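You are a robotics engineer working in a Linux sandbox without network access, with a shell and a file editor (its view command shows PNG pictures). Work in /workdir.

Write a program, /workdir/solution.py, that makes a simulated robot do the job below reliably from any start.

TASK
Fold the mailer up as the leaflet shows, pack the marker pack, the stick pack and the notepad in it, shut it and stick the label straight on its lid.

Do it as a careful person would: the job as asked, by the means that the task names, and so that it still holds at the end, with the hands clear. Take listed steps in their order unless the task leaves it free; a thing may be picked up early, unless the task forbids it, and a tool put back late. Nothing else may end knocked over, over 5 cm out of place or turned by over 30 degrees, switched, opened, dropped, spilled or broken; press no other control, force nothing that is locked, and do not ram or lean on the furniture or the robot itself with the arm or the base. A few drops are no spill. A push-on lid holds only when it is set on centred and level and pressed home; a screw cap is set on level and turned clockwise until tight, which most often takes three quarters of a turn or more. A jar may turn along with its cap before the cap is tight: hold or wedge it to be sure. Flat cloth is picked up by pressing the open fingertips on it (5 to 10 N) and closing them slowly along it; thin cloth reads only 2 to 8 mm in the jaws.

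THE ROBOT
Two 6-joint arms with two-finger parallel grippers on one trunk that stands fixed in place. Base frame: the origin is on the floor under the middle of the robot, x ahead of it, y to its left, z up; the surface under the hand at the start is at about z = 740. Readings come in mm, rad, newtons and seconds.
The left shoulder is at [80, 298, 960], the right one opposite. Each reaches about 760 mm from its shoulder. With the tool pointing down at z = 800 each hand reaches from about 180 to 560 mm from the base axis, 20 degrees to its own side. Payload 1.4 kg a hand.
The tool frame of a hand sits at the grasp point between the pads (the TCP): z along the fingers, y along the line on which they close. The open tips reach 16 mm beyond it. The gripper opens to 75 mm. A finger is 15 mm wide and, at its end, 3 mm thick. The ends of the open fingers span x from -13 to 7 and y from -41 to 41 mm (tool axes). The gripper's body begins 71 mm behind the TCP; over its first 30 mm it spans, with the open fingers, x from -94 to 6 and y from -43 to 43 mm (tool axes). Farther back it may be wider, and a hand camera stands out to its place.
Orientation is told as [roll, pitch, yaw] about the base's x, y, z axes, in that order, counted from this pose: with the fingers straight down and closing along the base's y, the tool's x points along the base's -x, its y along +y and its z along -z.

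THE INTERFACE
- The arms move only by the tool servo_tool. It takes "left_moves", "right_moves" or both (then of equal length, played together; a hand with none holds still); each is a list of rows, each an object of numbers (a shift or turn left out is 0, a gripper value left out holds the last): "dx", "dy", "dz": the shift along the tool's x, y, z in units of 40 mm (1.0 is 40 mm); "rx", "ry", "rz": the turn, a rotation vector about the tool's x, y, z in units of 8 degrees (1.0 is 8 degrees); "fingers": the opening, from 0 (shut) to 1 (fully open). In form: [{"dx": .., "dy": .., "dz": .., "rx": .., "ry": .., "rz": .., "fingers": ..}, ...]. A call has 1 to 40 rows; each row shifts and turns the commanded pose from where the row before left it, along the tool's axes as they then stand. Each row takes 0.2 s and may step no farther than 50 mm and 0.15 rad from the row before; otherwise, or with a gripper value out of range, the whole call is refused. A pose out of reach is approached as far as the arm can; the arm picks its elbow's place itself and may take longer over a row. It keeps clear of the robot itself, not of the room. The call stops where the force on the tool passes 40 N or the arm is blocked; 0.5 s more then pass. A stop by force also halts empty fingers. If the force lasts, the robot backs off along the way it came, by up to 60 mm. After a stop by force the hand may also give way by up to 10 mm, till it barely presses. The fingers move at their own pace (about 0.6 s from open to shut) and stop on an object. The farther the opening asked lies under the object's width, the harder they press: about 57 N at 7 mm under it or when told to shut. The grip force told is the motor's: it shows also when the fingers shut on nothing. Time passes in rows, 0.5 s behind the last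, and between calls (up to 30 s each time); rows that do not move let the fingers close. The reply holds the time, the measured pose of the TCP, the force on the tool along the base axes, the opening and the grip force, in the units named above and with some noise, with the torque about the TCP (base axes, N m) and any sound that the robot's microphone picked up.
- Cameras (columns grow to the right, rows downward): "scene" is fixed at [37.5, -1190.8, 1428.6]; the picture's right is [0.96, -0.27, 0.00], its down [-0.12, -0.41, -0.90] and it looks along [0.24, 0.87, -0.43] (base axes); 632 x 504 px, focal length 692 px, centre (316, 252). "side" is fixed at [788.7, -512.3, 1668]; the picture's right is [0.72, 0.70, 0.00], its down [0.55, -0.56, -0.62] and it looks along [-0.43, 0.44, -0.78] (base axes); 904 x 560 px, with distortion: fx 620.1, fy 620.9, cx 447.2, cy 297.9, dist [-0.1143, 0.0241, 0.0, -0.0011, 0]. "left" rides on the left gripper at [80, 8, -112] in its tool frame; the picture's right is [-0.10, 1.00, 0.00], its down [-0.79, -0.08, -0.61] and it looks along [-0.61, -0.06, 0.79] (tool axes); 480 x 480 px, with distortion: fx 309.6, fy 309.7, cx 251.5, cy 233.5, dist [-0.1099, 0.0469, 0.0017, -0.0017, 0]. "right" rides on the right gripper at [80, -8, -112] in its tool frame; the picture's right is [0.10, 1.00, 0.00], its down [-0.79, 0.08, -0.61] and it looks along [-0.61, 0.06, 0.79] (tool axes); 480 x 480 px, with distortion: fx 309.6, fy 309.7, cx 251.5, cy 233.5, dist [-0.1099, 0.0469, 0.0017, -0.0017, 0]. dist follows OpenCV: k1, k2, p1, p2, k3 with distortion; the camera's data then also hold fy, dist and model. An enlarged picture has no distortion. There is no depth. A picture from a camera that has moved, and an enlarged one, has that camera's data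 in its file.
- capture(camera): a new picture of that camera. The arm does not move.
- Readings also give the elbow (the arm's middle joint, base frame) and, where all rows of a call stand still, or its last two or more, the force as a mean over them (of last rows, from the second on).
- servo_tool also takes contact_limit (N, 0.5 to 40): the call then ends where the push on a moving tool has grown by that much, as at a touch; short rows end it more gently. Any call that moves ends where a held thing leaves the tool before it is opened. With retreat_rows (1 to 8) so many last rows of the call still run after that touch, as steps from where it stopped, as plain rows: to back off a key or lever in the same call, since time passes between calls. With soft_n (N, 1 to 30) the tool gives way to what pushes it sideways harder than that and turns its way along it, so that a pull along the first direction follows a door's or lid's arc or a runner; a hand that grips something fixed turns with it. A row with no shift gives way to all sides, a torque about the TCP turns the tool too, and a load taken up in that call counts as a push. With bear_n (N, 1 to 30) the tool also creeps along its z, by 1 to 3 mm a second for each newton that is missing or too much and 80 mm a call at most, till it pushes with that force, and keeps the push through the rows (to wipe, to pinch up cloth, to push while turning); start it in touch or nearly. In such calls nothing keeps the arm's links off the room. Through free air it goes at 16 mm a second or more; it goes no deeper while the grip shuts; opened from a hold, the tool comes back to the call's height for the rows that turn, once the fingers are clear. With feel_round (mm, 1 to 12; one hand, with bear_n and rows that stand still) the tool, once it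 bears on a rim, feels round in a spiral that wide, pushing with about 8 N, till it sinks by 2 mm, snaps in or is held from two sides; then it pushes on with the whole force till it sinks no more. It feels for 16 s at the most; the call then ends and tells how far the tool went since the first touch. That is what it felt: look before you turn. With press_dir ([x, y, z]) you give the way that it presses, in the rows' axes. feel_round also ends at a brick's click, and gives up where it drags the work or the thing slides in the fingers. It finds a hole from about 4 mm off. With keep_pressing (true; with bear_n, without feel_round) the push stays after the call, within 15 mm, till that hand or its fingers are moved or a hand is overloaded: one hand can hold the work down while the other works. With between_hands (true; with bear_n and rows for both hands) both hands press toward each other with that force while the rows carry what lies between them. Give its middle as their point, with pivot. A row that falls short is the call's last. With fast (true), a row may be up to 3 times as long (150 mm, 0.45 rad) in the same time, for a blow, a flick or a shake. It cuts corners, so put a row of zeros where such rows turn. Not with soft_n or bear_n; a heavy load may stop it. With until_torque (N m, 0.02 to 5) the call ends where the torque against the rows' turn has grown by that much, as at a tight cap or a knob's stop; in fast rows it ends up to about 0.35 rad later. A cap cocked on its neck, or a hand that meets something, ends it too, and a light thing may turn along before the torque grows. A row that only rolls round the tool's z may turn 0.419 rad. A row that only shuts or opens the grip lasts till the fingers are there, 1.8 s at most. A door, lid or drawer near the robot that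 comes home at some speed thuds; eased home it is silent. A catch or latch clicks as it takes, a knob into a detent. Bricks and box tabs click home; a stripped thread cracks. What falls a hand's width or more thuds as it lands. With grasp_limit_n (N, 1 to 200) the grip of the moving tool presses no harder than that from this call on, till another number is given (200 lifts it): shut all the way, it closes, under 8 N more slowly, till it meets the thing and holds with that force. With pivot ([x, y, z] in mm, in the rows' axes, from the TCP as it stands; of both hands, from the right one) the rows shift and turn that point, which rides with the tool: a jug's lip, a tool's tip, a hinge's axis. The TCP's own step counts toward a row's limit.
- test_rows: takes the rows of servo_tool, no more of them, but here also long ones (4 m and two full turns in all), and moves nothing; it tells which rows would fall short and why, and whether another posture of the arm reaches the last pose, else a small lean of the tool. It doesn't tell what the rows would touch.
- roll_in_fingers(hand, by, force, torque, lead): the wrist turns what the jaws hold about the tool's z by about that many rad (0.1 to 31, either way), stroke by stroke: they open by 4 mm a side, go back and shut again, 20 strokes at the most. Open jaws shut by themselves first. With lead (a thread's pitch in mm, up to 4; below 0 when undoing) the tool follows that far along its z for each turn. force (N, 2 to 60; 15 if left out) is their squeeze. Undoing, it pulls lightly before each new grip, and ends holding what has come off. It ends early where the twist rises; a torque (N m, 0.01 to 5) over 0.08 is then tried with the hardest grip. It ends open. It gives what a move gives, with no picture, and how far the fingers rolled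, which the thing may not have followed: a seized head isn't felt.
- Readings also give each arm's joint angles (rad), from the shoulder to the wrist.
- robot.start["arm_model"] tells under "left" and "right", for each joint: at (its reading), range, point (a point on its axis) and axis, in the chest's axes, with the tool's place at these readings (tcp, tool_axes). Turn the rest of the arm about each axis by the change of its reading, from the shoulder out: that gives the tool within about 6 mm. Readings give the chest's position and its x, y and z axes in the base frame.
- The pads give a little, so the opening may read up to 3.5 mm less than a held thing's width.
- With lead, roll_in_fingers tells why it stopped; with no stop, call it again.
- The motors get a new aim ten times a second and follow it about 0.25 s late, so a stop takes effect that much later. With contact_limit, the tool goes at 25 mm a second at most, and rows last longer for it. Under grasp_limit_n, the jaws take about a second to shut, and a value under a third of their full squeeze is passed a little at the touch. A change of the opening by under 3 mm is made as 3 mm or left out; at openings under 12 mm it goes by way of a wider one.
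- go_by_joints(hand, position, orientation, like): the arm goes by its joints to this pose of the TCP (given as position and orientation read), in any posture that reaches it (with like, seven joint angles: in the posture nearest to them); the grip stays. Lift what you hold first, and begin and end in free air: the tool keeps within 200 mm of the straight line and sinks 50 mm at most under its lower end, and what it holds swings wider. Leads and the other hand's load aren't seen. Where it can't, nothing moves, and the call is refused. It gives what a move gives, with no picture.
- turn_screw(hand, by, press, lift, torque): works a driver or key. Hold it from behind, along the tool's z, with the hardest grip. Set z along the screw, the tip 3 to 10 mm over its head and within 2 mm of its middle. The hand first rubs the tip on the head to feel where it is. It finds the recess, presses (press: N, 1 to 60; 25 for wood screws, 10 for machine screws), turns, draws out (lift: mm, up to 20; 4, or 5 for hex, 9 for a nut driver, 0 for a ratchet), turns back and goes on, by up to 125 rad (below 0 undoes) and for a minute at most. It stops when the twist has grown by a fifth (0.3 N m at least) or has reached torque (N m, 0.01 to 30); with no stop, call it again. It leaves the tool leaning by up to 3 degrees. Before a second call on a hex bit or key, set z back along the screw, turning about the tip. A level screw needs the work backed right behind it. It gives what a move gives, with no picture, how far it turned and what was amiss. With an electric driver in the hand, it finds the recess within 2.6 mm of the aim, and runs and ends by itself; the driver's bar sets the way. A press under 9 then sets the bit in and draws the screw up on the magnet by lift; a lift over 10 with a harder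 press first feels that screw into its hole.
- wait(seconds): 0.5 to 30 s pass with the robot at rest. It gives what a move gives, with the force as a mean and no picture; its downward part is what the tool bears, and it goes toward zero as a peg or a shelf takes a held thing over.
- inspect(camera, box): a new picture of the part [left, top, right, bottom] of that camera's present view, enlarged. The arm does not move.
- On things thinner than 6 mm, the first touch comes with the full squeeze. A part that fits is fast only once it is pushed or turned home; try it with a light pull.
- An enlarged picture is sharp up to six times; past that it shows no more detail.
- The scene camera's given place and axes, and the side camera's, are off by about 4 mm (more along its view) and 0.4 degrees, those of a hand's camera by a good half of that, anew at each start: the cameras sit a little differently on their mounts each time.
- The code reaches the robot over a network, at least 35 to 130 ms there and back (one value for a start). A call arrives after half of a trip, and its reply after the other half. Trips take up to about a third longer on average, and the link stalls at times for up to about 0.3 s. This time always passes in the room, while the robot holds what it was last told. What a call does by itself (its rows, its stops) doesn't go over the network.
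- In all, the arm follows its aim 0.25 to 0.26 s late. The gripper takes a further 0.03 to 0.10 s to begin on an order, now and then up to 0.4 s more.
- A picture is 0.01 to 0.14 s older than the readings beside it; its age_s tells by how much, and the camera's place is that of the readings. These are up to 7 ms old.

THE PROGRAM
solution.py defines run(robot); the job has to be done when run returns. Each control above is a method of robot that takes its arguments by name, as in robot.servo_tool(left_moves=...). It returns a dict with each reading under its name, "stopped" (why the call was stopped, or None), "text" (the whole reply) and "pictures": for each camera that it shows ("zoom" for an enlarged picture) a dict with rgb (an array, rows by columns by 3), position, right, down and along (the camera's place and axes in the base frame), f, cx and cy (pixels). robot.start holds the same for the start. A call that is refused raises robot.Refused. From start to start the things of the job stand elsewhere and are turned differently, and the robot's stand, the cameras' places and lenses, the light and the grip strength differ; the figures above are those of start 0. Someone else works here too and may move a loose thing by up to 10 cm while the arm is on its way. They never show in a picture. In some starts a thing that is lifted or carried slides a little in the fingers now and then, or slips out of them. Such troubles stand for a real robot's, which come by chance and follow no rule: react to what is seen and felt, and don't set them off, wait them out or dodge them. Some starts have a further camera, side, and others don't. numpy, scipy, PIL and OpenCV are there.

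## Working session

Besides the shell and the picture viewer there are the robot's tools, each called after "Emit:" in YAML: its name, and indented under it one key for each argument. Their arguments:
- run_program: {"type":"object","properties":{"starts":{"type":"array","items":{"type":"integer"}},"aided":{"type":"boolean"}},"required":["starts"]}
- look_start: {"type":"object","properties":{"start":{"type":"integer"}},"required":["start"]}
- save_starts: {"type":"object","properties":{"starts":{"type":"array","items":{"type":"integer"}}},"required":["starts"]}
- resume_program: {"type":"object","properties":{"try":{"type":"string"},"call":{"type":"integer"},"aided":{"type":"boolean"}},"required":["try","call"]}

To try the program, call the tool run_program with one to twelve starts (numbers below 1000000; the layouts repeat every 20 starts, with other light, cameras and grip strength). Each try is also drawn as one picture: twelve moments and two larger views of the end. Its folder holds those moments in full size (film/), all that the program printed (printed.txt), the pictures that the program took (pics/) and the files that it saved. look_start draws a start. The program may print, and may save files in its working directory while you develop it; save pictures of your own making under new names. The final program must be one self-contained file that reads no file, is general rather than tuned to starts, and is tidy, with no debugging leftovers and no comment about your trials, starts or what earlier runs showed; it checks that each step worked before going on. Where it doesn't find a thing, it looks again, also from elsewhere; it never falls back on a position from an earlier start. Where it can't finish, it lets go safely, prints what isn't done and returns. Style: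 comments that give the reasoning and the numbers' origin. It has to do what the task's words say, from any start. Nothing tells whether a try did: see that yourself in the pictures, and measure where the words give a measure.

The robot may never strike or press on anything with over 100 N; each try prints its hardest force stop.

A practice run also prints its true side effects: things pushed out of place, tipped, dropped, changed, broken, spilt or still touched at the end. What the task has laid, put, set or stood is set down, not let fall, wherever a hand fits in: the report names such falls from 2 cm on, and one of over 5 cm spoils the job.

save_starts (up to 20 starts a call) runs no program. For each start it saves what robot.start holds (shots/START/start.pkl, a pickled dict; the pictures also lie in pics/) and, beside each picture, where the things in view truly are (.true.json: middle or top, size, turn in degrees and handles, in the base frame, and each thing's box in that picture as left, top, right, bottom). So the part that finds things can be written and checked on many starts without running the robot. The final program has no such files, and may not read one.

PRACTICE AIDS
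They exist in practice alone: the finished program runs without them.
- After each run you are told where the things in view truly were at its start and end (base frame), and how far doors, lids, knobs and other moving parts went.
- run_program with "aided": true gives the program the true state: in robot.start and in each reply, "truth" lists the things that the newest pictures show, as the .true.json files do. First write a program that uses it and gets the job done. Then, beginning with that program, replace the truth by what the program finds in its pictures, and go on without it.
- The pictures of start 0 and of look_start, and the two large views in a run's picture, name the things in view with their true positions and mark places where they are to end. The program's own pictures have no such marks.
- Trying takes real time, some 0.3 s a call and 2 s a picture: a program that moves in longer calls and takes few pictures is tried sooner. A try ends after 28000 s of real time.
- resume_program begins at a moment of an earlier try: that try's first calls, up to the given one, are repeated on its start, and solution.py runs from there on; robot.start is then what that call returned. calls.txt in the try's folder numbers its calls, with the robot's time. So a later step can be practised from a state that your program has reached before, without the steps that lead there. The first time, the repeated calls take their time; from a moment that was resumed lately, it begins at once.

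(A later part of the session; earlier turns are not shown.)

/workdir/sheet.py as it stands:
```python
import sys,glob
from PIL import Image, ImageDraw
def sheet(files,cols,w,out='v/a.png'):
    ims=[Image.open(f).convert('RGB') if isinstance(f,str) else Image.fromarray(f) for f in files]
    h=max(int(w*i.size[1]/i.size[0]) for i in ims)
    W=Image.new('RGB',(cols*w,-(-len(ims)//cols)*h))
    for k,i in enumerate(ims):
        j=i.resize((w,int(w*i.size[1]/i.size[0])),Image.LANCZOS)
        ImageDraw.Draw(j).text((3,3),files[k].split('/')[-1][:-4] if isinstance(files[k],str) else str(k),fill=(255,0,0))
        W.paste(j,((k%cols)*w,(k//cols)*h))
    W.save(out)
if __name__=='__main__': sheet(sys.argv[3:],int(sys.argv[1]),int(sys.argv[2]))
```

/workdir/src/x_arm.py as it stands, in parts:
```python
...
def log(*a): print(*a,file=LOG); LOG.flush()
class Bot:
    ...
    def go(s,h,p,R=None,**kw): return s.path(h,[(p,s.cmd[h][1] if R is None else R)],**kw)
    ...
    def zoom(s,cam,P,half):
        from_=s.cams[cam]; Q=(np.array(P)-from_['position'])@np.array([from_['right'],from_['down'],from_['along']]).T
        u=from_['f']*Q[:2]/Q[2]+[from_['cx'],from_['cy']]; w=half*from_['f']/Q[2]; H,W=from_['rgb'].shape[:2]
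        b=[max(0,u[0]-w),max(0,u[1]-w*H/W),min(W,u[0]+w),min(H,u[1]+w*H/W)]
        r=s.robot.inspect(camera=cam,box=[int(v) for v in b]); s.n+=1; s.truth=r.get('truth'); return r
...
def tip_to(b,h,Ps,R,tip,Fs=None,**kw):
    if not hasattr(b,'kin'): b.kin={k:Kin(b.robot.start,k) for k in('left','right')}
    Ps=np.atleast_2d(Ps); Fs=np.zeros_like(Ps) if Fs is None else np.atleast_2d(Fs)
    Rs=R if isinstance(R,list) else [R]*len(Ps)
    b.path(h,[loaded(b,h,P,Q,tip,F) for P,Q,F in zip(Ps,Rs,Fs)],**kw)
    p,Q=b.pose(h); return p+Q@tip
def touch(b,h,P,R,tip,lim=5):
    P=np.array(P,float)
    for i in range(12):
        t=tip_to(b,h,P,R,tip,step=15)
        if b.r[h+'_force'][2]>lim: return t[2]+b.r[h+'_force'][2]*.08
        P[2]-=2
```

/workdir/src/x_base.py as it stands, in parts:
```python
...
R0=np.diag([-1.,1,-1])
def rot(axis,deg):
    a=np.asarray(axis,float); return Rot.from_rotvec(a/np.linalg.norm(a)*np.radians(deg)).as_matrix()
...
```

```bash
cd /workdir && ls && cat src/x_base.py src/x_kin.py src/x_arm.py && cat exp.py && cat mk.sh last.sh
```

```text
__pycache__
c1.py
c2.py
cal.pkl
calib0.py
dump.py
exp.py
k1.py
last.sh
mk.sh
pics
rect.py
runs
sheet.py
shots
solution.py
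src
start0
v
import json, pickle, math, time
import numpy as np, cv2
from scipy.spatial.transform import Rotation as Rot
np.set_printoptions(precision=1, suppress=True, linewidth=160)
R0=np.diag([-1.,1,-1])
def rot(axis,deg):
    a=np.asarray(axis,float); return Rot.from_rotvec(a/np.linalg.norm(a)*np.radians(deg)).as_matrix()
X,Y,Z=np.eye(3)
def read_pose(r,h):
    return np.array(r[h+'_position'],float), Rot.from_euler('xyz',r[h+'_orientation']).as_matrix()@R0
def rv(R): return Rot.from_matrix(R).as_rotvec()
def rows_between(p0,Ra,p1,Rb,step=40,astep=7.5,fingers=None,nmin=1):
    w=rv(Ra.T@Rb); n=max(nmin,int(np.ceil(np.linalg.norm(p1-p0)/step)),int(np.ceil(np.degrees(np.linalg.norm(w))/astep)))
    out=[]
    for i in range(n):
        Ri=Ra@Rot.from_rotvec(w*i/n).as_matrix(); d=Ri.T@(p1-p0)/n/40; q=np.degrees(w)/n/8
        row=dict(dx=d[0],dy=d[1],dz=d[2],rx=q[0],ry=q[1],rz=q[2]); row={k:float(v) for k,v in row.items()}
        if fingers is not None: row['fingers']=fingers
        out.append(row)
    return out
IDX=[0,1,3,4,5,6]
class Kin:
    def __init__(s,start,h):
        m=start['arm_model'][h]; c=np.array(start['chest position'])
        s.q0=np.array(m['at'])[IDX]; s.lim=np.array(m['range'])[IDX]
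        s.pt=np.array(m['point'])[IDX]+c; s.ax=np.array(m['axis'])[IDX]; s.ax/=np.linalg.norm(s.ax,axis=1)[:,None]
        s.p0=np.array(m['tcp'])+c; s.R0=Rot.from_matrix(np.array(m['tool_axes']).T).as_matrix()
    def chain(s,q):
        R=np.eye(3);t=np.zeros(3);pts=[];axs=[]
        for p,a,d in zip(s.pt,s.ax,np.asarray(q)-s.q0):
            pts.append(R@p+t);axs.append(R@a)
            Q=cv2.Rodrigues(a*d)[0]; t=t+R@(p-Q@p); R=R@Q
        return R@s.p0+t,R@s.R0,np.array(pts),np.array(axs)
    def fk(s,q): return s.chain(q)[:2]
    def jac(s,q):
        p,R,pts,axs=s.chain(q); return np.r_[np.cross(axs,p-pts).T,axs.T]
    def ik(s,p,R,q=None):
        q=s.q0.copy() if q is None else np.array(q,float)
        for i in range(60):
            pc,Rc,pts,axs=s.chain(q); e=np.r_[p-pc,200*cv2.Rodrigues(R@Rc.T)[0].ravel()]
            if np.abs(e).max()<.01: break
            J=np.r_[np.cross(axs,pc-pts).T,200*axs.T]
            d=np.linalg.solve(J.T@J+25*np.eye(6),J.T@e); q=np.clip(q+d*min(1,.4/np.abs(d).max()),s.lim[:,0],s.lim[:,1])
        return q,np.linalg.norm(e)
def I(v): return '('+','.join(str(int(round(x))) for x in v)+')'
LOG=open('log.txt','w')
def log(*a): print(*a,file=LOG); LOG.flush()
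class Bot:
    def __init__(s,robot):
        s.robot=robot; s.r=robot.start; s.cmd={h:read_pose(s.r,h) for h in('left','right')}; s.n=0; s.keep=[]
    def pose(s,h): return read_pose(s.r,h)
    def show(s,h,tag=''):
        p,R=s.pose(h); r=s.r; s.keep.append((h,s.cmd[h],{k:v for k,v in r.items() if k not in('pictures','truth','text')})); pickle.dump(({k:v for k,v in s.robot.start.items() if k!='pictures'},s.keep),open('keep.pkl','wb'))
        log(f"#{s.n} {tag} {h[0]} t{r['clock']} p{I(p)} e{I(p-s.cmd[h][0])} r{I(np.degrees(rv(R@s.cmd[h][1].T)))} F{I(r[h+'_force'])} o{r[h+'_opening']}",(r['stopped'] or '')[:90],r.get('sound',''))
    def path(s,h,poses,fingers=None,step=40,astep=7.5,tag='',**kw):
        rows=[];c=s.cmd[h]
        for p,R in poses:
            p=np.array(p,float); rows+=rows_between(*c,p,R,step,astep,fingers); c=(p,R)
        s.cmd[h]=c
        for i in range(0,len(rows),40):
            s.r=s.robot.servo_tool(**{h+'_moves':rows[i:i+40]},**kw); s.n+=1
        s.show(h,tag); s.truth=s.r.get('truth'); s.ang(); return s.r
    def go(s,h,p,R=None,**kw): return s.path(h,[(p,s.cmd[h][1] if R is None else R)],**kw)
    def by(s,h,d,**kw): return s.go(h,s.cmd[h][0]+d,**kw)
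    def joints(s,h,p,R):
        s.r=s.robot.go_by_joints(hand=h,position=[float(v) for v in p],orientation=[float(v) for v in Rot.from_matrix(R@R0.T).as_euler('xyz')]); s.n+=1
        s.cmd[h]=(np.array(p,float),R); s.show(h,'joints')
    def zoom(s,cam,P,half):
        from_=s.cams[cam]; Q=(np.array(P)-from_['position'])@np.array([from_['right'],from_['down'],from_['along']]).T
        u=from_['f']*Q[:2]/Q[2]+[from_['cx'],from_['cy']]; w=half*from_['f']/Q[2]; H,W=from_['rgb'].shape[:2]
        b=[max(0,u[0]-w),max(0,u[1]-w*H/W),min(W,u[0]+w),min(H,u[1]+w*H/W)]
        r=s.robot.inspect(camera=cam,box=[int(v) for v in b]); s.n+=1; s.truth=r.get('truth'); return r
    def ang(s):
        T=s.truth or []
        ab=lambda n:''.join(w[0] for w in n.split()[1:]).upper()
        x=' '.join(f"{ab(t['name'])}={t['now']:.0f}" for t in T if 'now' in t and abs(t['now'])>.5)+' '+str([(*[int(v) for v in t['centre']],int(t['yaw']),t['tilt']) for t in T if t['name']=='mailer'])
        if x!=getattr(s,'last',None): log('      >',x)
        s.last=x
KP=np.array([300,330,300,15,13,7.])
def loaded(b,h,P,R,tip,F):
    K=b.kin[h]; p=P-R@tip; q,e=K.ik(p,R,np.array(b.r[h+'_joint angles'])[IDX])
    if e>1: log('IK!',e)
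    J=K.jac(q); F=np.array(F,float); tau=J.T@np.r_[F,np.cross(R@tip,F)]/1000
    return K.fk(q+tau/KP)
def tip_to(b,h,Ps,R,tip,Fs=None,**kw):
    if not hasattr(b,'kin'): b.kin={k:Kin(b.robot.start,k) for k in('left','right')}
    Ps=np.atleast_2d(Ps); Fs=np.zeros_like(Ps) if Fs is None else np.atleast_2d(Fs)
    Rs=R if isinstance(R,list) else [R]*len(Ps)
    b.path(h,[loaded(b,h,P,Q,tip,F) for P,Q,F in zip(Ps,Rs,Fs)],**kw)
    p,Q=b.pose(h); return p+Q@tip
def touch(b,h,P,R,tip,lim=5):
    P=np.array(P,float)
    for i in range(12):
        t=tip_to(b,h,P,R,tip,step=15)
        if b.r[h+'_force'][2]>lim: return t[2]+b.r[h+'_force'][2]*.08
        P[2]-=2
def run(robot):
    b=Bot(robot); b.cams=robot.start['pictures']
    Rm=rot(Z,-94); O=np.array([441,41,740.]); M=lambda x,y,z:O+Rm@[x,y,z]
    mx,my=Rm[:,0],Rm[:,1]
    def snap(): b.zoom('side',M(-110,-60,30),120); b.ang()
    def ang(n): return [t['now'] for t in b.truth if t['name']=='mailer '+n][0]
    b.go('left',[300,300,930],R0)
    Rr=rot(my,25)@rot(Z,-4)@R0; ht=np.array([0,0,16.])
    tip_to(b,'right',M(55,0,60),Rr,ht,fingers=0); z=touch(b,'right',M(55,0,4),Rr,ht)
    tip_to(b,'right',M(55,0,z-741),Rr,ht,[0,0,-25])
    Rl=rot(my,-10)@rot(Z,-4)@R0
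    tip=np.array([0,37.5,16.])   # outer finger
    y=-92
    tip_to(b,'left',M(-170,y,60),Rl,tip)
    z0=touch(b,'left',M(-170,y,1),Rl,tip)-740; log('z0',z0)
    t=tip_to(b,'left',M(-160,y,z0),Rl,tip,8*mx-7*Z,step=6); log(Rm.T@(t-O))
    for n in (-2,):
        t=tip_to(b,'left',M(-160,y,z0),Rl,tip,8*mx-n*Z,step=.7); log(Rm.T@(t-O))
    snap()
    for a in (10,20,35,50):
        c,s=np.cos(np.radians(a)),np.sin(np.radians(a))
        t=tip_to(b,'left',M(-100.5-60*c,y,z0+60*s+1),Rl,tip,8*(mx*c-Z*s*.5),step=5); log(Rm.T@(t-O))
    snap()
    if ang('left front ear')<20: return
    tip_to(b,'left',M(-170,y,z0+38),Rl,tip)
    for a in (75,90,105,120,140):
        log('-- to',a)
        c,s=np.cos(np.radians(a)),np.sin(np.radians(a))
        h=42*s
        tip_to(b,'left',[M(-165,y,20),M(-140,y,min(h,38)),M(-100-42*c-(6 if a<80 else 0),y,h)],Rl,tip,step=15)
        if a in(90,120): snap()
        if a==105: robot.wait(seconds=10); log('held')
        tip_to(b,'left',[M(-125,y,40),M(-165,y,30)],Rl,tip,step=15)
    for t in (3,10,30): b.truth=robot.wait(seconds=t)['truth']; b.last=0; b.ang()
    snap()
#!/bin/bash
cat "$@" > /workdir/solution.py && python3 -m py_compile /workdir/solution.py && echo built
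#!/bin/bash
cd /workdir; d=$(ls -d runs/* | tail -1); cut -c1-220 $d/log.txt | tail -${3:-70}; python3 sheet.py ${1:-3} ${2:-500} $(ls $d/pics/*zoom.png) 2>/dev/null
```

View /workdir/start0/pics/000_side.png

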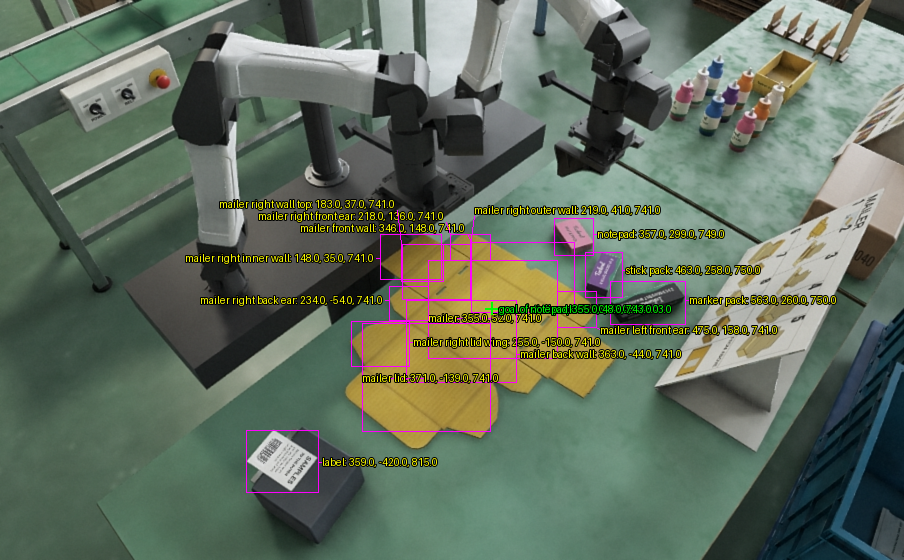

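```bash
cd /workdir && ls runs/015_start19 runs/015_start19/pics; cat runs/015_start19/log.txt | cut -c1-200 | head -70; cat calib0.py; cat rect.py; cat shots/19/pics/*side*.true.json | head -150
```

```text
runs/015_start19:
calls.txt
film
film.png
keep.pkl
log.txt
pics
printed.txt
solution.py

runs/015_start19/pics:
000_left.json
000_left.png
000_right.json
000_right.png
000_scene.json
000_scene.png
000_side.json
000_side.png
016_zoom.json
016_zoom.png
021_zoom.json
021_zoom.png
028_zoom.json
028_zoom.png
035_zoom.json
035_zoom.png
046_zoom.json
046_zoom.png
#1  l t2.0 p(297,302,932) e(-3,2,2) r(0,1,-1) F(0,1,0) o75.0  
      >  [(441, 41, 741, -94, 0)]
#2  r t3.7 p(436,-24,814) e(-1,-3,-1) r(-2,0,-1) F(-4,-2,1) o0.0  
#3  r t5.1 p(434,-22,762) e(-3,-1,3) r(-1,1,0) F(-1,-2,5) o0.0  
#4  r t5.8 p(434,-21,761) e(-3,-1,5) r(0,1,0) F(0,-2,6) o0.0  
#5  r t6.8 p(432,-24,757) e(2,30,27) r(9,2,-2) F(0,0,25) o0.0  
#6  l t8.3 p(356,188,823) e(-3,5,1) r(1,0,-1) F(-3,0,0) o75.0  
#7  l t9.7 p(359,186,767) e(0,3,4) r(1,0,0) F(-1,1,1) o75.0  
#8  l t10.4 p(360,185,764) e(1,2,3) r(1,0,0) F(0,0,2) o75.0  
#9  l t11.2 p(360,185,762) e(1,2,2) r(1,0,0) F(-1,0,5) o75.0  
#10  l t12.0 p(359,185,761) e(1,2,4) r(1,0,0) F(0,1,7) o75.0  
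z0 -0.1237386657545585
#11  l t13.7 p(359,168,762) e(-3,19,-2) r(6,0,-1) F(-2,8,6) o75.0  
[-154.8  -91.2   -0.4]
#12  l t15.7 p(359,168,764) e(0,19,-5) r(5,-1,-1) F(2,5,0) o75.0  
[-154.8  -91.     0.5]
#14  l t16.9 p(359,167,772) e(0,18,-6) r(5,0,-1) F(1,6,-2) o75.0  
      > LFE=8 [(441, 41, 741, -94, 0)]
[-153.8  -90.8    9.4]
#15  l t17.8 p(359,165,781) e(-1,18,-7) r(5,-1,-1) F(1,7,-2) o75.0  
      > LFE=17 [(441, 41, 741, -94, 0)]
[-152.   -90.8   18.3]
#16  l t19.0 p(358,159,796) e(-1,16,-5) r(4,0,-1) F(1,4,0) o75.0  
      > LFE=33 [(441, 41, 741, -94, 0)]
[-145.5  -91.1   33.1]
#17  l t20.1 p(357,149,808) e(-2,12,-3) r(3,0,-1) F(2,5,1) o75.0  
      > LFE=48 [(441, 41, 741, -94, 0)]
[-135.5  -91.2   44.8]
#19  l t21.1 p(356,180,801) e(-3,-3,1) r(-1,1,1) F(3,0,-2) o75.0  
      > LFE=19 [(441, 41, 741, -94, 0)]
-- to 75
#20  l t23.1 p(356,130,804) e(1,0,1) r(-1,-1,-1) F(-4,2,1) o75.0  
#21  l t24.4 p(357,177,792) e(-1,-1,0) r(0,1,1) F(2,0,0) o75.0  
-- to 90
#22  l t26.4 p(354,113,805) e(0,-1,1) r(-1,-1,-1) F(-3,1,0) o75.0  
#24  l t28.0 p(356,178,792) e(-3,0,0) r(0,1,1) F(4,-1,-2) o75.0  
-- to 105
#25  l t30.2 p(354,103,803) e(1,1,1) r(-1,-1,-1) F(-4,1,0) o75.0  
held
#26  l t42.5 p(356,179,793) e(-2,1,0) r(1,1,1) F(3,-1,-1) o75.0  
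-- to 120
#27  l t44.6 p(354,92,800) e(2,0,1) r(-1,-1,-1) F(-4,3,2) o75.0  
#29  l t46.7 p(356,180,792) e(-3,2,-1) r(1,1,1) F(3,-1,-1) o75.0  
-- to 140
#30  l t48.8 p(352,81,792) e(1,0,2) r(-1,-1,-1) F(-4,2,2) o75.0  
#31  l t50.8 p(357,180,792) e(-2,2,0) r(1,1,1) F(3,-2,-2) o75.0  
      > LFE=19 [(441, 41, 741, -94, 0)]
      > LFE=19 [(441, 41, 741, -94, 0)]
      > LFE=19 [(441, 41, 741, -94, 0)]
import pickle,sys,numpy as np,cv2
from scipy.optimize import least_squares
from scipy import ndimage
exec(open('src/x_base.py').read())
from rect import proj
half=[(11,-128.8),(100.5,-128.8),(100.5,-126.8),(135,-124.5),(160.5,-111.5),(160.5,-71),(157,-67.2),None,(161,-65.6),(169.3,-65.6),(169.3,-62),(239.3,-59.5),(239.3,-46),None,(239.3,-21),(239.3,21),None,(239.3,46),(239.3,59.5),(169.3,62),(169.3,65.6),(161,65.6),None,(157,67.2),(160.5,71),(160.5,111.5),(135,124.5),(104,126.6),None,(102.6,134.8),(116,143.2),(129.3,158.2),(139.3,171.5),(148.3,185.5),(148.3,228),(92.5,247.5),(92.5,253.8),None,(87.7,256),(87.7,293),(85,303),(78,310.5),(68,313.2),(0,313.2),None,
 (95.6,21.2),(95.6,47.8),(100,47.8),(100,21.2),None,(100,-21.2),(100,-47.8),(95.6,-47.8),(95.6,-21.2)]
P=[];N=[]
for a,b in zip(half,half[1:]):
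    if a is None or b is None: continue
    a=np.array(a);b=np.array(b);L=np.linalg.norm(b-a)
    if L<5: continue
    n=int(L//4)+1
    for t in (np.arange(n)+.5)/n:
        q=a+(b-a)*t; d=(b-a)/L
        for s in (1,-1): P.append([s*q[0],q[1],3]);N.append([s*d[1],-d[0],0])
P=np.array(P);N=np.array(N)
def camT(c,x):
    c=dict(c);Rr=Rot.from_rotvec(x[3:]/200).as_matrix()
    c['position']=np.array(c['position'])+x[:3]
    for k in('right','down','along'): c[k]=Rr@np.array(c[k])
    return c
def fit(c,Pw,Nw):
    im=c['rgb'].astype(np.float32); f=im[...,0]-im[...,2]
    yel=(f>50)&(im[...,1]-im[...,2]>35); grn=(im[...,1]-im[...,0]>12)&~yel
    Dy=ndimage.distance_transform_edt(grn); Dg=ndimage.distance_transform_edt(yel)
    def res(x):
        uv=proj(camT(c,x),Pw); h,w=f.shape
        ok=(uv[:,0]>0)&(uv[:,0]<w-1)&(uv[:,1]>0)&(uv[:,1]<h-1)
        return np.r_[ndimage.map_coordinates(Dg-Dy,uv[:,::-1].T,order=1,mode='nearest')*ok,x*0.05]
    x=np.zeros(6)
    for sc in (10,3): x=least_squares(res,x,loss='cauchy',f_scale=sc,diff_step=None,x_scale=1.,jac=lambda x:np.array([(res(x+e*.5)-res(x-e*.5)) for e in np.eye(6)]).T).x
    for rng in (6,3,2):
        cc=camT(c,x);uv=proj(cc,Pw);n=proj(cc,Pw+Nw*.5)-uv; t=proj(cc,Pw+np.cross(Nw,Z)*.5)-uv
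        t/=np.linalg.norm(t,axis=1)[:,None]; m=np.c_[t[:,1],-t[:,0]]; n=m*np.sign((m*n).sum(1))[:,None]
        s=np.arange(-rng-2,rng+2.01,.25); S=uv[:,None]+n[:,None]*s[None,:,None]
        pr=ndimage.map_coordinates(f,[S[...,1],S[...,0]],order=1,cval=np.nan)
        g=pr[:,:-8]-pr[:,8:]; g=np.nan_to_num(g); k=g[:,4:-4].argmax(1)+4; off=s[k+4]
        gr=ndimage.map_coordinates(grn.astype(float),(uv+n*(off+3)[:,None])[:,::-1].T,order=1)
        ok=(g.max(1)>40)&(gr>.3)
        tg=uv+n*off[:,None]
        r2=lambda x:((proj(camT(c,x),Pw[ok])-tg[ok])*n[ok]).sum(1)
        o=least_squares(r2,x,loss='cauchy',f_scale=.5);x=o.x
    J=o.jac; sd=np.sqrt(np.diag(np.linalg.inv(J.T@J)))*.5
    return x,ok.sum(),np.median(abs(o.fun)),sd
if __name__=='__main__':
    st,log=pickle.load(open(sys.argv[1],'rb'))
    m=[t for t in st['truth'] if t['name']=='mailer'][0]
    Rm=rot(Z,m['yaw']); Pw=P@Rm.T+[m['centre'][0],m['centre'][1],740]; Nw=N@Rm.T
    out=[]
    for h,r in log:
        c=r['pictures'][h]; x,n,e,sd=fit(c,Pw,Nw)
        if h in('left','right'):
            p,R=read_pose(r,h); Rr=Rot.from_rotvec(x[3:]/200).as_matrix()
            dp=np.array(c['position'])+x[:3]+Rr@(p-c['position'])-p
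            print(h,p,'dTCP',dp,'drot',np.degrees(x[3:]/200),'tool',np.degrees(R.T@x[3:]/200),n,round(e,2),sd.max().round(1),np.array(r[h+'_joint angles']))
            out.append((h,r[h+'_joint angles'],p,R,dp,x[3:]/200,sd.max()))
        else: print(h,x[:3],np.degrees(x[3:]/200),n,e)
    pickle.dump((st['arm_model'],out),open('cal.pkl','wb'))
import json, numpy as np, cv2
def load(p):
    d=json.load(open(p+'.json')); d['rgb']=cv2.imread(p+'.png')[:,:,::-1].copy()
    for k in ['position','right','down','along']: d[k]=np.array(d[k],float)
    return d
def proj(c,P):
    Q=(P-c['position'])@np.array([c['right'],c['down'],c['along']]).T
    x=Q[...,0]/Q[...,2]; y=Q[...,1]/Q[...,2]
    if 'dist' in c:
        k1,k2,p1,p2,k3=c['dist']; r2=x*x+y*y; g=1+k1*r2+k2*r2*r2+k3*r2**3
        x,y=x*g+2*p1*x*y+p2*(r2+2*x*x), y*g+p1*(r2+2*y*y)+2*p2*x*y
    return np.stack([c['f']*x+c['cx'],c.get('fy',c['f'])*y+c['cy']],-1)
def rectify(c,cen,yaw,xr,yr,s,z=743):
    xs=np.arange(xr[0],xr[1],1/s); ys=np.arange(yr[1],yr[0],-1/s)
    X,Y=np.meshgrid(xs,ys); a=np.radians(yaw)
    P=np.stack([cen[0]+X*np.cos(a)-Y*np.sin(a),cen[1]+X*np.sin(a)+Y*np.cos(a),np.full_like(X,z)],-1)
    uv=proj(c,P).astype(np.float32)
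    return cv2.remap(c['rgb'],uv[...,0],uv[...,1],cv2.INTER_CUBIC)
{"time_s": 0.0, "things": [{"name": "mailer", "centre": [441.0, 41.0, 741.0], "size": [206.0, 128.0, 3.0], "yaw": -94.0, "tilt": 0, "foot_top_z": [740.0, 743.0], "box": [328, 298, 452, 354]}, {"name": "marker pack", "centre": [404.0, 420.0, 750.0], "size": [140.0, 40.0, 20.0], "yaw": 45.0, "tilt": 0, "foot_top_z": [740.0, 760.0], "box": [560, 285, 635, 338]}, {"name": "mailer inside", "top": [445.0, 41.0, 743.0], "size": [162.0, 101.0], "yaw": -94.0}, {"name": "stick pack", "centre": [544.0, 448.0, 750.0], "size": [90.0, 42.0, 21.0], "yaw": 0.0, "tilt": 0, "foot_top_z": [740.0, 761.0], "box": [608, 341, 644, 388]}, {"name": "notepad", "centre": [583.0, 337.0, 749.0], "size": [76.0, 50.0, 18.0], "yaw": 23.0, "tilt": 0, "foot_top_z": [740.0, 758.0], "box": [539, 358, 590, 405]}, {"name": "label", "centre": [503.0, -336.0, 815.0], "size": [60.0, 85.0, 0.0], "yaw": -74.0, "tilt": 0, "foot_top_z": [814.0, 816.0], "box": [150, 296, 189, 334]}, {"name": "mailer right front ear", "centre": [337.0, -81.0, 741.0], "handles": [[339.0, -104.0, 741.0]], "moves": "turns", "axis": [-1.0, 0.07, 0.0], "pivot": [337.0, -52.0, 741.0], "now": -0.0, "shut_open": [90.0, 0.0], "box": [317, 277, 353, 298]}, {"name": "mailer front wall", "centre": [345.0, 48.0, 741.0], "moves": "turns", "axis": [0.07, 1.0, 0.0], "pivot": [377.0, 45.0, 741.0], "now": 0.0, "shut_open": [90.0, 0.0], "box": [346, 277, 454, 304]}, {"name": "mailer right outer wall", "centre": [432.0, -95.0, 741.0], "moves": "turns", "axis": [-1.0, 0.07, 0.0], "pivot": [434.0, -62.0, 741.0], "now": 0.0, "shut_open": [90.0, 0.0], "box": [293, 295, 345, 346]}, {"name": "mailer right wall top", "centre": [429.0, -131.0, 741.0], "moves": "turns", "axis": [-1.0, 0.07, 0.0],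 "pivot": [429.0, -127.0, 741.0], "now": 0.0, "shut_open": [90.0, 0.0], "box": [290, 297, 311, 342]}, {"name": "mailer right inner wall", "centre": [427.0, -166.0, 741.0], "handles": [[425.0, -190.0, 741.0]], "moves": "turns", "axis": [-1.0, 0.07, 0.0], "pivot": [429.0, -134.0, 741.0], "now": 0.0, "shut_open": [90.0, 0.0], "box": [257, 296, 308, 341]}, {"name": "mailer left front ear", "centre": [355.0, 176.0, 741.0], "handles": [[361.0, 199.0, 741.0]], "moves": "turns", "axis": [1.0, -0.07, 0.0], "pivot": [351.0, 147.0, 741.0], "now": -0.0, "shut_open": [90.0, 0.0], "box": [450, 284, 483, 305]}, {"name": "mailer right back ear", "centre": [527.0, -94.0, 741.0], "handles": [[522.0, -117.0, 741.0]], "moves": "turns", "axis": [-1.0, 0.07, 0.0], "pivot": [531.0, -66.0, 741.0], "now": 0.0, "shut_open": [90.0, 0.0], "box": [291, 344, 330, 371]}, {"name": "mailer back wall", "centre": [538.0, 34.0, 741.0], "moves": "turns", "axis": [-0.07, -1.0, 0.0], "pivot": [505.0, 36.0, 741.0], "now": -0.0, "shut_open": [90.0, 0.0], "box": [321, 345, 443, 382]}, {"name": "mailer left outer wall", "centre": [451.0, 177.0, 741.0], "moves": "turns", "axis": [1.0, -0.07, 0.0], "pivot": [449.0, 144.0, 741.0], "now": 0.0, "shut_open": [90.0, 0.0], "box": [444, 304, 486, 357]}, {"name": "mailer left wall top", "centre": [453.0, 212.0, 741.0], "moves": "turns", "axis": [1.0, -0.07, 0.0], "pivot": [453.0, 209.0, 741.0], "now": 0.0, "shut_open": [90.0, 0.0], "box": [483, 307, 489, 355]}]}
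```

```bash
cd /workdir && cat > exp.py <<'EOF'
def run(robot):
    b=Bot(robot); b.cams=robot.start['pictures']
    Rm=rot(Z,-94); O=np.array([441,41,740.]); M=lambda x,y,z:O+Rm@[x,y,z]
    mx,my=Rm[:,0],Rm[:,1]
    def snap(): b.zoom('side',M(-110,-60,30),120); b.ang()
    def ang(n): return [t['now'] for t in b.truth if t['name']=='mailer '+n][0]
    b.go('left',[300,300,930],R0)
    Rr=rot(my,25)@rot(Z,-4)@R0; ht=np.array([0,0,16.])
    tip_to(b,'right',M(75,0,60),Rr,ht,fingers=0); z=touch(b,'right',M(75,0,4),Rr,ht)
    tip_to(b,'right',M(75,0,z-741),Rr,ht,[0,0,-25])
    Rl=rot(my,-10)@rot(Z,-4)@R0
    tip=np.array([0,37.5,16.])   # outer finger
    y=-92
    tip_to(b,'left',M(-170,y,60),Rl,tip)
    z0=touch(b,'left',M(-170,y,1),Rl,tip)-740; log('z0',z0)
    def arc(a,r=60):
        c,s=np.cos(np.radians(a)),np.sin(np.radians(a)); return M(-100.5-r*c,y,z0+r*s+1)
    def f(a):
        c,s=np.cos(np.radians(a)),np.sin(np.radians(a)); return 8*(mx*c-Z*s*.5)
    t=tip_to(b,'left',M(-160,y,z0),Rl,tip,8*mx-7*Z,step=6); log(Rm.T@(t-O))
    t=tip_to(b,'left',M(-160,y,z0),Rl,tip,8*mx+2*Z,step=.7); log(Rm.T@(t-O))
    snap()
    tip_to(b,'left',[arc(a) for a in (10,20,35,50)],Rl,tip,[f(a) for a in (10,20,35,50)],step=5)
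    if ang('left front ear')<20: return
    tip_to(b,'left',arc(65,48),Rl,tip,step=10)
    for A in (70,90,110,130,150,170):
        log('-- to',A)
        for a in range(80,A+1,10): 
            if a==A: tip_to(b,'left',[arc(q,45) for q in range(70,A+1,10)],Rl,tip,step=15)
        if A in (90,130,170): snap()
        if A==130: robot.wait(seconds=20); log('held 20')
        tip_to(b,'left',[arc(q,45) for q in range(A,60,-10)]+[M(-150,y,z0+18)],Rl,tip,step=20)
        b.truth=robot.wait(seconds=1)['truth']; b.last=0; b.ang()
    for t in (3,10,30): b.truth=robot.wait(seconds=t)['truth']; b.last=0; b.ang()
    snap()
EOF
./mk.sh src/x_base.py src/x_kin.py src/x_arm.py exp.py
```

```text
built
```

Emit:
run_program:
  starts: [19]
  aided: true

```text
start 19: the program ran to its end; ended at 119 s after 39 calls; force stops 0; side effects: wj mailer is still touched; picture: runs/016_start19/film.png
truly, at the start (base frame, mm): mailer middle [441.0, 41.0, 741.0], turned -94.0 degrees; marker pack middle [404.0, 420.0, 750.0], turned 45.0 degrees; mailer inside top [445.0, 41.0, 743.0], turned -94.0 degrees; stick pack middle [544.0, 448.0, 750.0], turned 0.0 degrees; notepad middle [583.0, 337.0, 749.0], turned 23.0 degrees; label middle [503.0, -336.0, 815.0], turned -74.0 degrees; mailer right front ear middle [337.0, -81.0, 741.0], turned to -0.0 degrees (shut 90.0, open 0.0); mailer front wall middle [345.0, 48.0, 741.0], turned to 0.0 degrees (shut 90.0, open 0.0); mailer right outer wall middle [432.0, -95.0, 741.0], turned to 0.0 degrees (shut 90.0, open 0.0); mailer right wall top middle [429.0, -131.0, 741.0], turned to 0.0 degrees (shut 90.0, open 0.0); mailer right inner wall middle [427.0, -166.0, 741.0], turned to 0.0 degrees (shut 90.0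, open 0.0); mailer left front ear middle [355.0, 176.0, 741.0], turned to -0.0 degrees (shut 90.0, open 0.0); mailer right back ear middle [527.0, -94.0, 741.0], turned to 0.0 degrees (shut 90.0, open 0.0); mailer back wall middle [538.0, 34.0, 741.0], turned to -0.0 degrees (shut 90.0, open 0.0); mailer left outer wall middle [451.0, 177.0, 741.0], turned to 0.0 degrees (shut 90.0, open 0.0); mailer left wall top middle [453.0, 212.0, 741.0], turned to 0.0 degrees (shut 90.0, open 0.0)
truly, at the end (base frame, mm): mailer middle [441.0, 41.0, 741.0], turned -94.0 degrees; marker pack middle [404.0, 420.0, 750.0], turned 45.0 degrees; mailer inside top [445.0, 40.0, 743.0], turned -94.0 degrees; stick pack middle [544.0, 448.0, 750.0], turned 0.0 degrees; notepad middle [583.0, 337.0, 749.0], turned 23.0 degrees; label middle [503.0, -336.0, 815.0], turned -74.0 degrees; mailer left front ear middle [353.0, 149.0, 770.0], turned to 86.3 degrees (shut 90.0, open 0.0); mailer right outer wall middle [432.0, -95.0, 741.0], turned to 0.0 degrees (shut 90.0, open 0.0); mailer right wall top middle [429.0, -131.0, 741.0], turned to -0.0 degrees (shut 90.0, open 0.0); mailer left outer wall middle [450.0, 176.0, 741.0], turned to -0.0 degrees (shut 90.0, open 0.0); mailer right front ear middle [337.0, -81.0, 741.0], turned to 0.0 degrees (shut 90.0, open 0.0); mailer right back ear middle [527.0, -94.0, 741.0], turned to 0.0 degrees (shut 90.0, open 0.0); mailer left wall top middle [453.0, 212.0, 741.0], turned to 0.0 degrees (shut 90.0, open 0.0); mailer right inner wall middle [427.0, -166.0, 741.0], turned to -0.0 degrees (shut 90.0, open 0.0); mailer front wall middle [345.0, 47.0, 741.0], turned to 0.0 degrees (shut 90.0, open 0.0); mailer back wall middle [537.0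, 34.0, 741.0], turned to 0.0 degrees (shut 90.0, open 0.0)
truly, parts that move: mailer right front ear turns from 90 (shut) to 0 (open) degrees: -0 at the start, -0 to -0 on the way, 0 at the end; mailer front wall turns from 90 (shut) to 0 (open) degrees: 0 at the start, 0 to 0 on the way, 0 at the end; mailer right outer wall turns from 90 (shut) to 0 (open) degrees: 0 at the start, 0 to 0 on the way, 0 at the end; mailer right wall top turns from 90 (shut) to 0 (open) degrees: 0 at the start, 0 to 0 on the way, -0 at the end; mailer right inner wall turns from 90 (shut) to 0 (open) degrees: 0 at the start, 0 to 0 on the way, -0 at the end; mailer left front ear turns from 90 (shut) to 0 (open) degrees: -0 at the start, -0 to 166.5 on the way, 86.3 at the end; mailer right back ear turns from 90 (shut) to 0 (open) degrees: 0 at the start, 0 to 0 on the way, 0 at the end; mailer back wall turns from 90 (shut) to 0 (open) degrees: -0 at the start, -0 to -0 on the way, 0 at the end
```

```bash
cd /workdir && ./last.sh 3 500 50
```

```text
#7  l t9.7 p(360,185,764) e(1,2,2) r(0,0,0) F(0,1,1) o75.0  
#8  l t10.5 p(359,185,762) e(0,2,3) r(0,0,-1) F(0,1,3) o75.0  
#9  l t11.2 p(359,185,761) e(0,2,4) r(0,0,0) F(-3,2,8) o75.0  
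z0 -0.03646381890916928
#10  l t13.0 p(358,168,763) e(-3,18,-2) r(5,0,-1) F(0,7,4) o75.0  
[-154.2  -91.3   -0.2]
#11  l t14.9 p(358,167,764) e(0,18,-5) r(5,-1,-1) F(-2,6,-1) o75.0  
[-153.9  -91.5    0.3]
#13  l t17.9 p(357,148,809) e(-2,11,-2) r(3,0,-1) F(2,2,0) o75.0  
      > LFE=49 [(441, 41, 741, -94, 0)]
#14  l t18.6 p(355,144,808) e(0,10,1) r(2,-1,-1) F(-2,5,5) o75.0  
      > LFE=52 [(441, 41, 741, -94, 0)]
-- to 70
#15  l t19.9 p(357,166,782) e(-1,3,1) r(1,0,1) F(-1,0,2) o75.0  
      > LFE=20 [(441, 41, 741, -94, 0)]
      > LFE=20 [(441, 41, 741, -94, 0)]
-- to 90
#16  l t23.0 p(353,139,807) e(-1,25,-1) r(6,-1,-2) F(3,8,8) o75.0  
      > LFE=55 [(441, 41, 741, -94, 0)]
#18  l t24.9 p(356,166,782) e(-2,3,2) r(1,0,1) F(0,0,2) o75.0  
      > LFE=23 [(441, 41, 741, -94, 0)]
      > LFE=23 [(441, 41, 741, -94, 0)]
-- to 110
#19  l t28.4 p(352,104,807) e(0,5,1) r(1,-1,-1) F(-3,2,1) o75.0  
      > LFE=96 [(441, 41, 741, -94, 0)]
#20  l t30.5 p(357,165,783) e(-1,2,3) r(0,0,1) F(-1,0,2) o75.0  
      > LFE=47 [(441, 41, 741, -94, 0)]
      > LFE=47 [(441, 41, 741, -94, 0)]
-- to 130
#21  l t34.4 p(351,89,800) e(-1,4,2) r(0,0,-1) F(-2,3,2) o75.0  
      > LFE=119 [(441, 41, 741, -94, 0)]
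held 20
#23  l t57.6 p(356,165,782) e(-1,2,1) r(1,0,1) F(0,0,3) o75.0  
      > LFE=71 [(441, 41, 741, -94, 0)]
      > LFE=71 [(441, 41, 741, -94, 0)]
-- to 150
#24  l t62.0 p(349,77,788) e(-2,2,2) r(0,0,-1) F(-2,2,1) o75.0  
      > LFE=144 [(441, 41, 741, -94, 0)]
#25  l t65.0 p(356,165,783) e(-2,2,2) r(1,0,1) F(-1,1,2) o75.0  
      > LFE=76 [(441, 41, 741, -94, 0)]
      > LFE=76 [(441, 41, 741, -94, 0)]
-- to 170
#26  l t69.7 p(348,71,774) e(-3,2,3) r(0,1,0) F(0,1,3) o75.0  
      > LFE=166 [(441, 41, 741, -94, 0)]
#28  l t73.1 p(357,165,783) e(-1,2,2) r(1,0,1) F(-1,0,1) o75.0  
      > LFE=86 [(441, 41, 741, -94, 0)]
      > LFE=86 [(441, 41, 741, -94, 0)]
      > LFE=86 [(441, 41, 741, -94, 0)]
      > LFE=86 [(441, 41, 741, -94, 0)]
      > LFE=86 [(441, 41, 741, -94, 0)]
```

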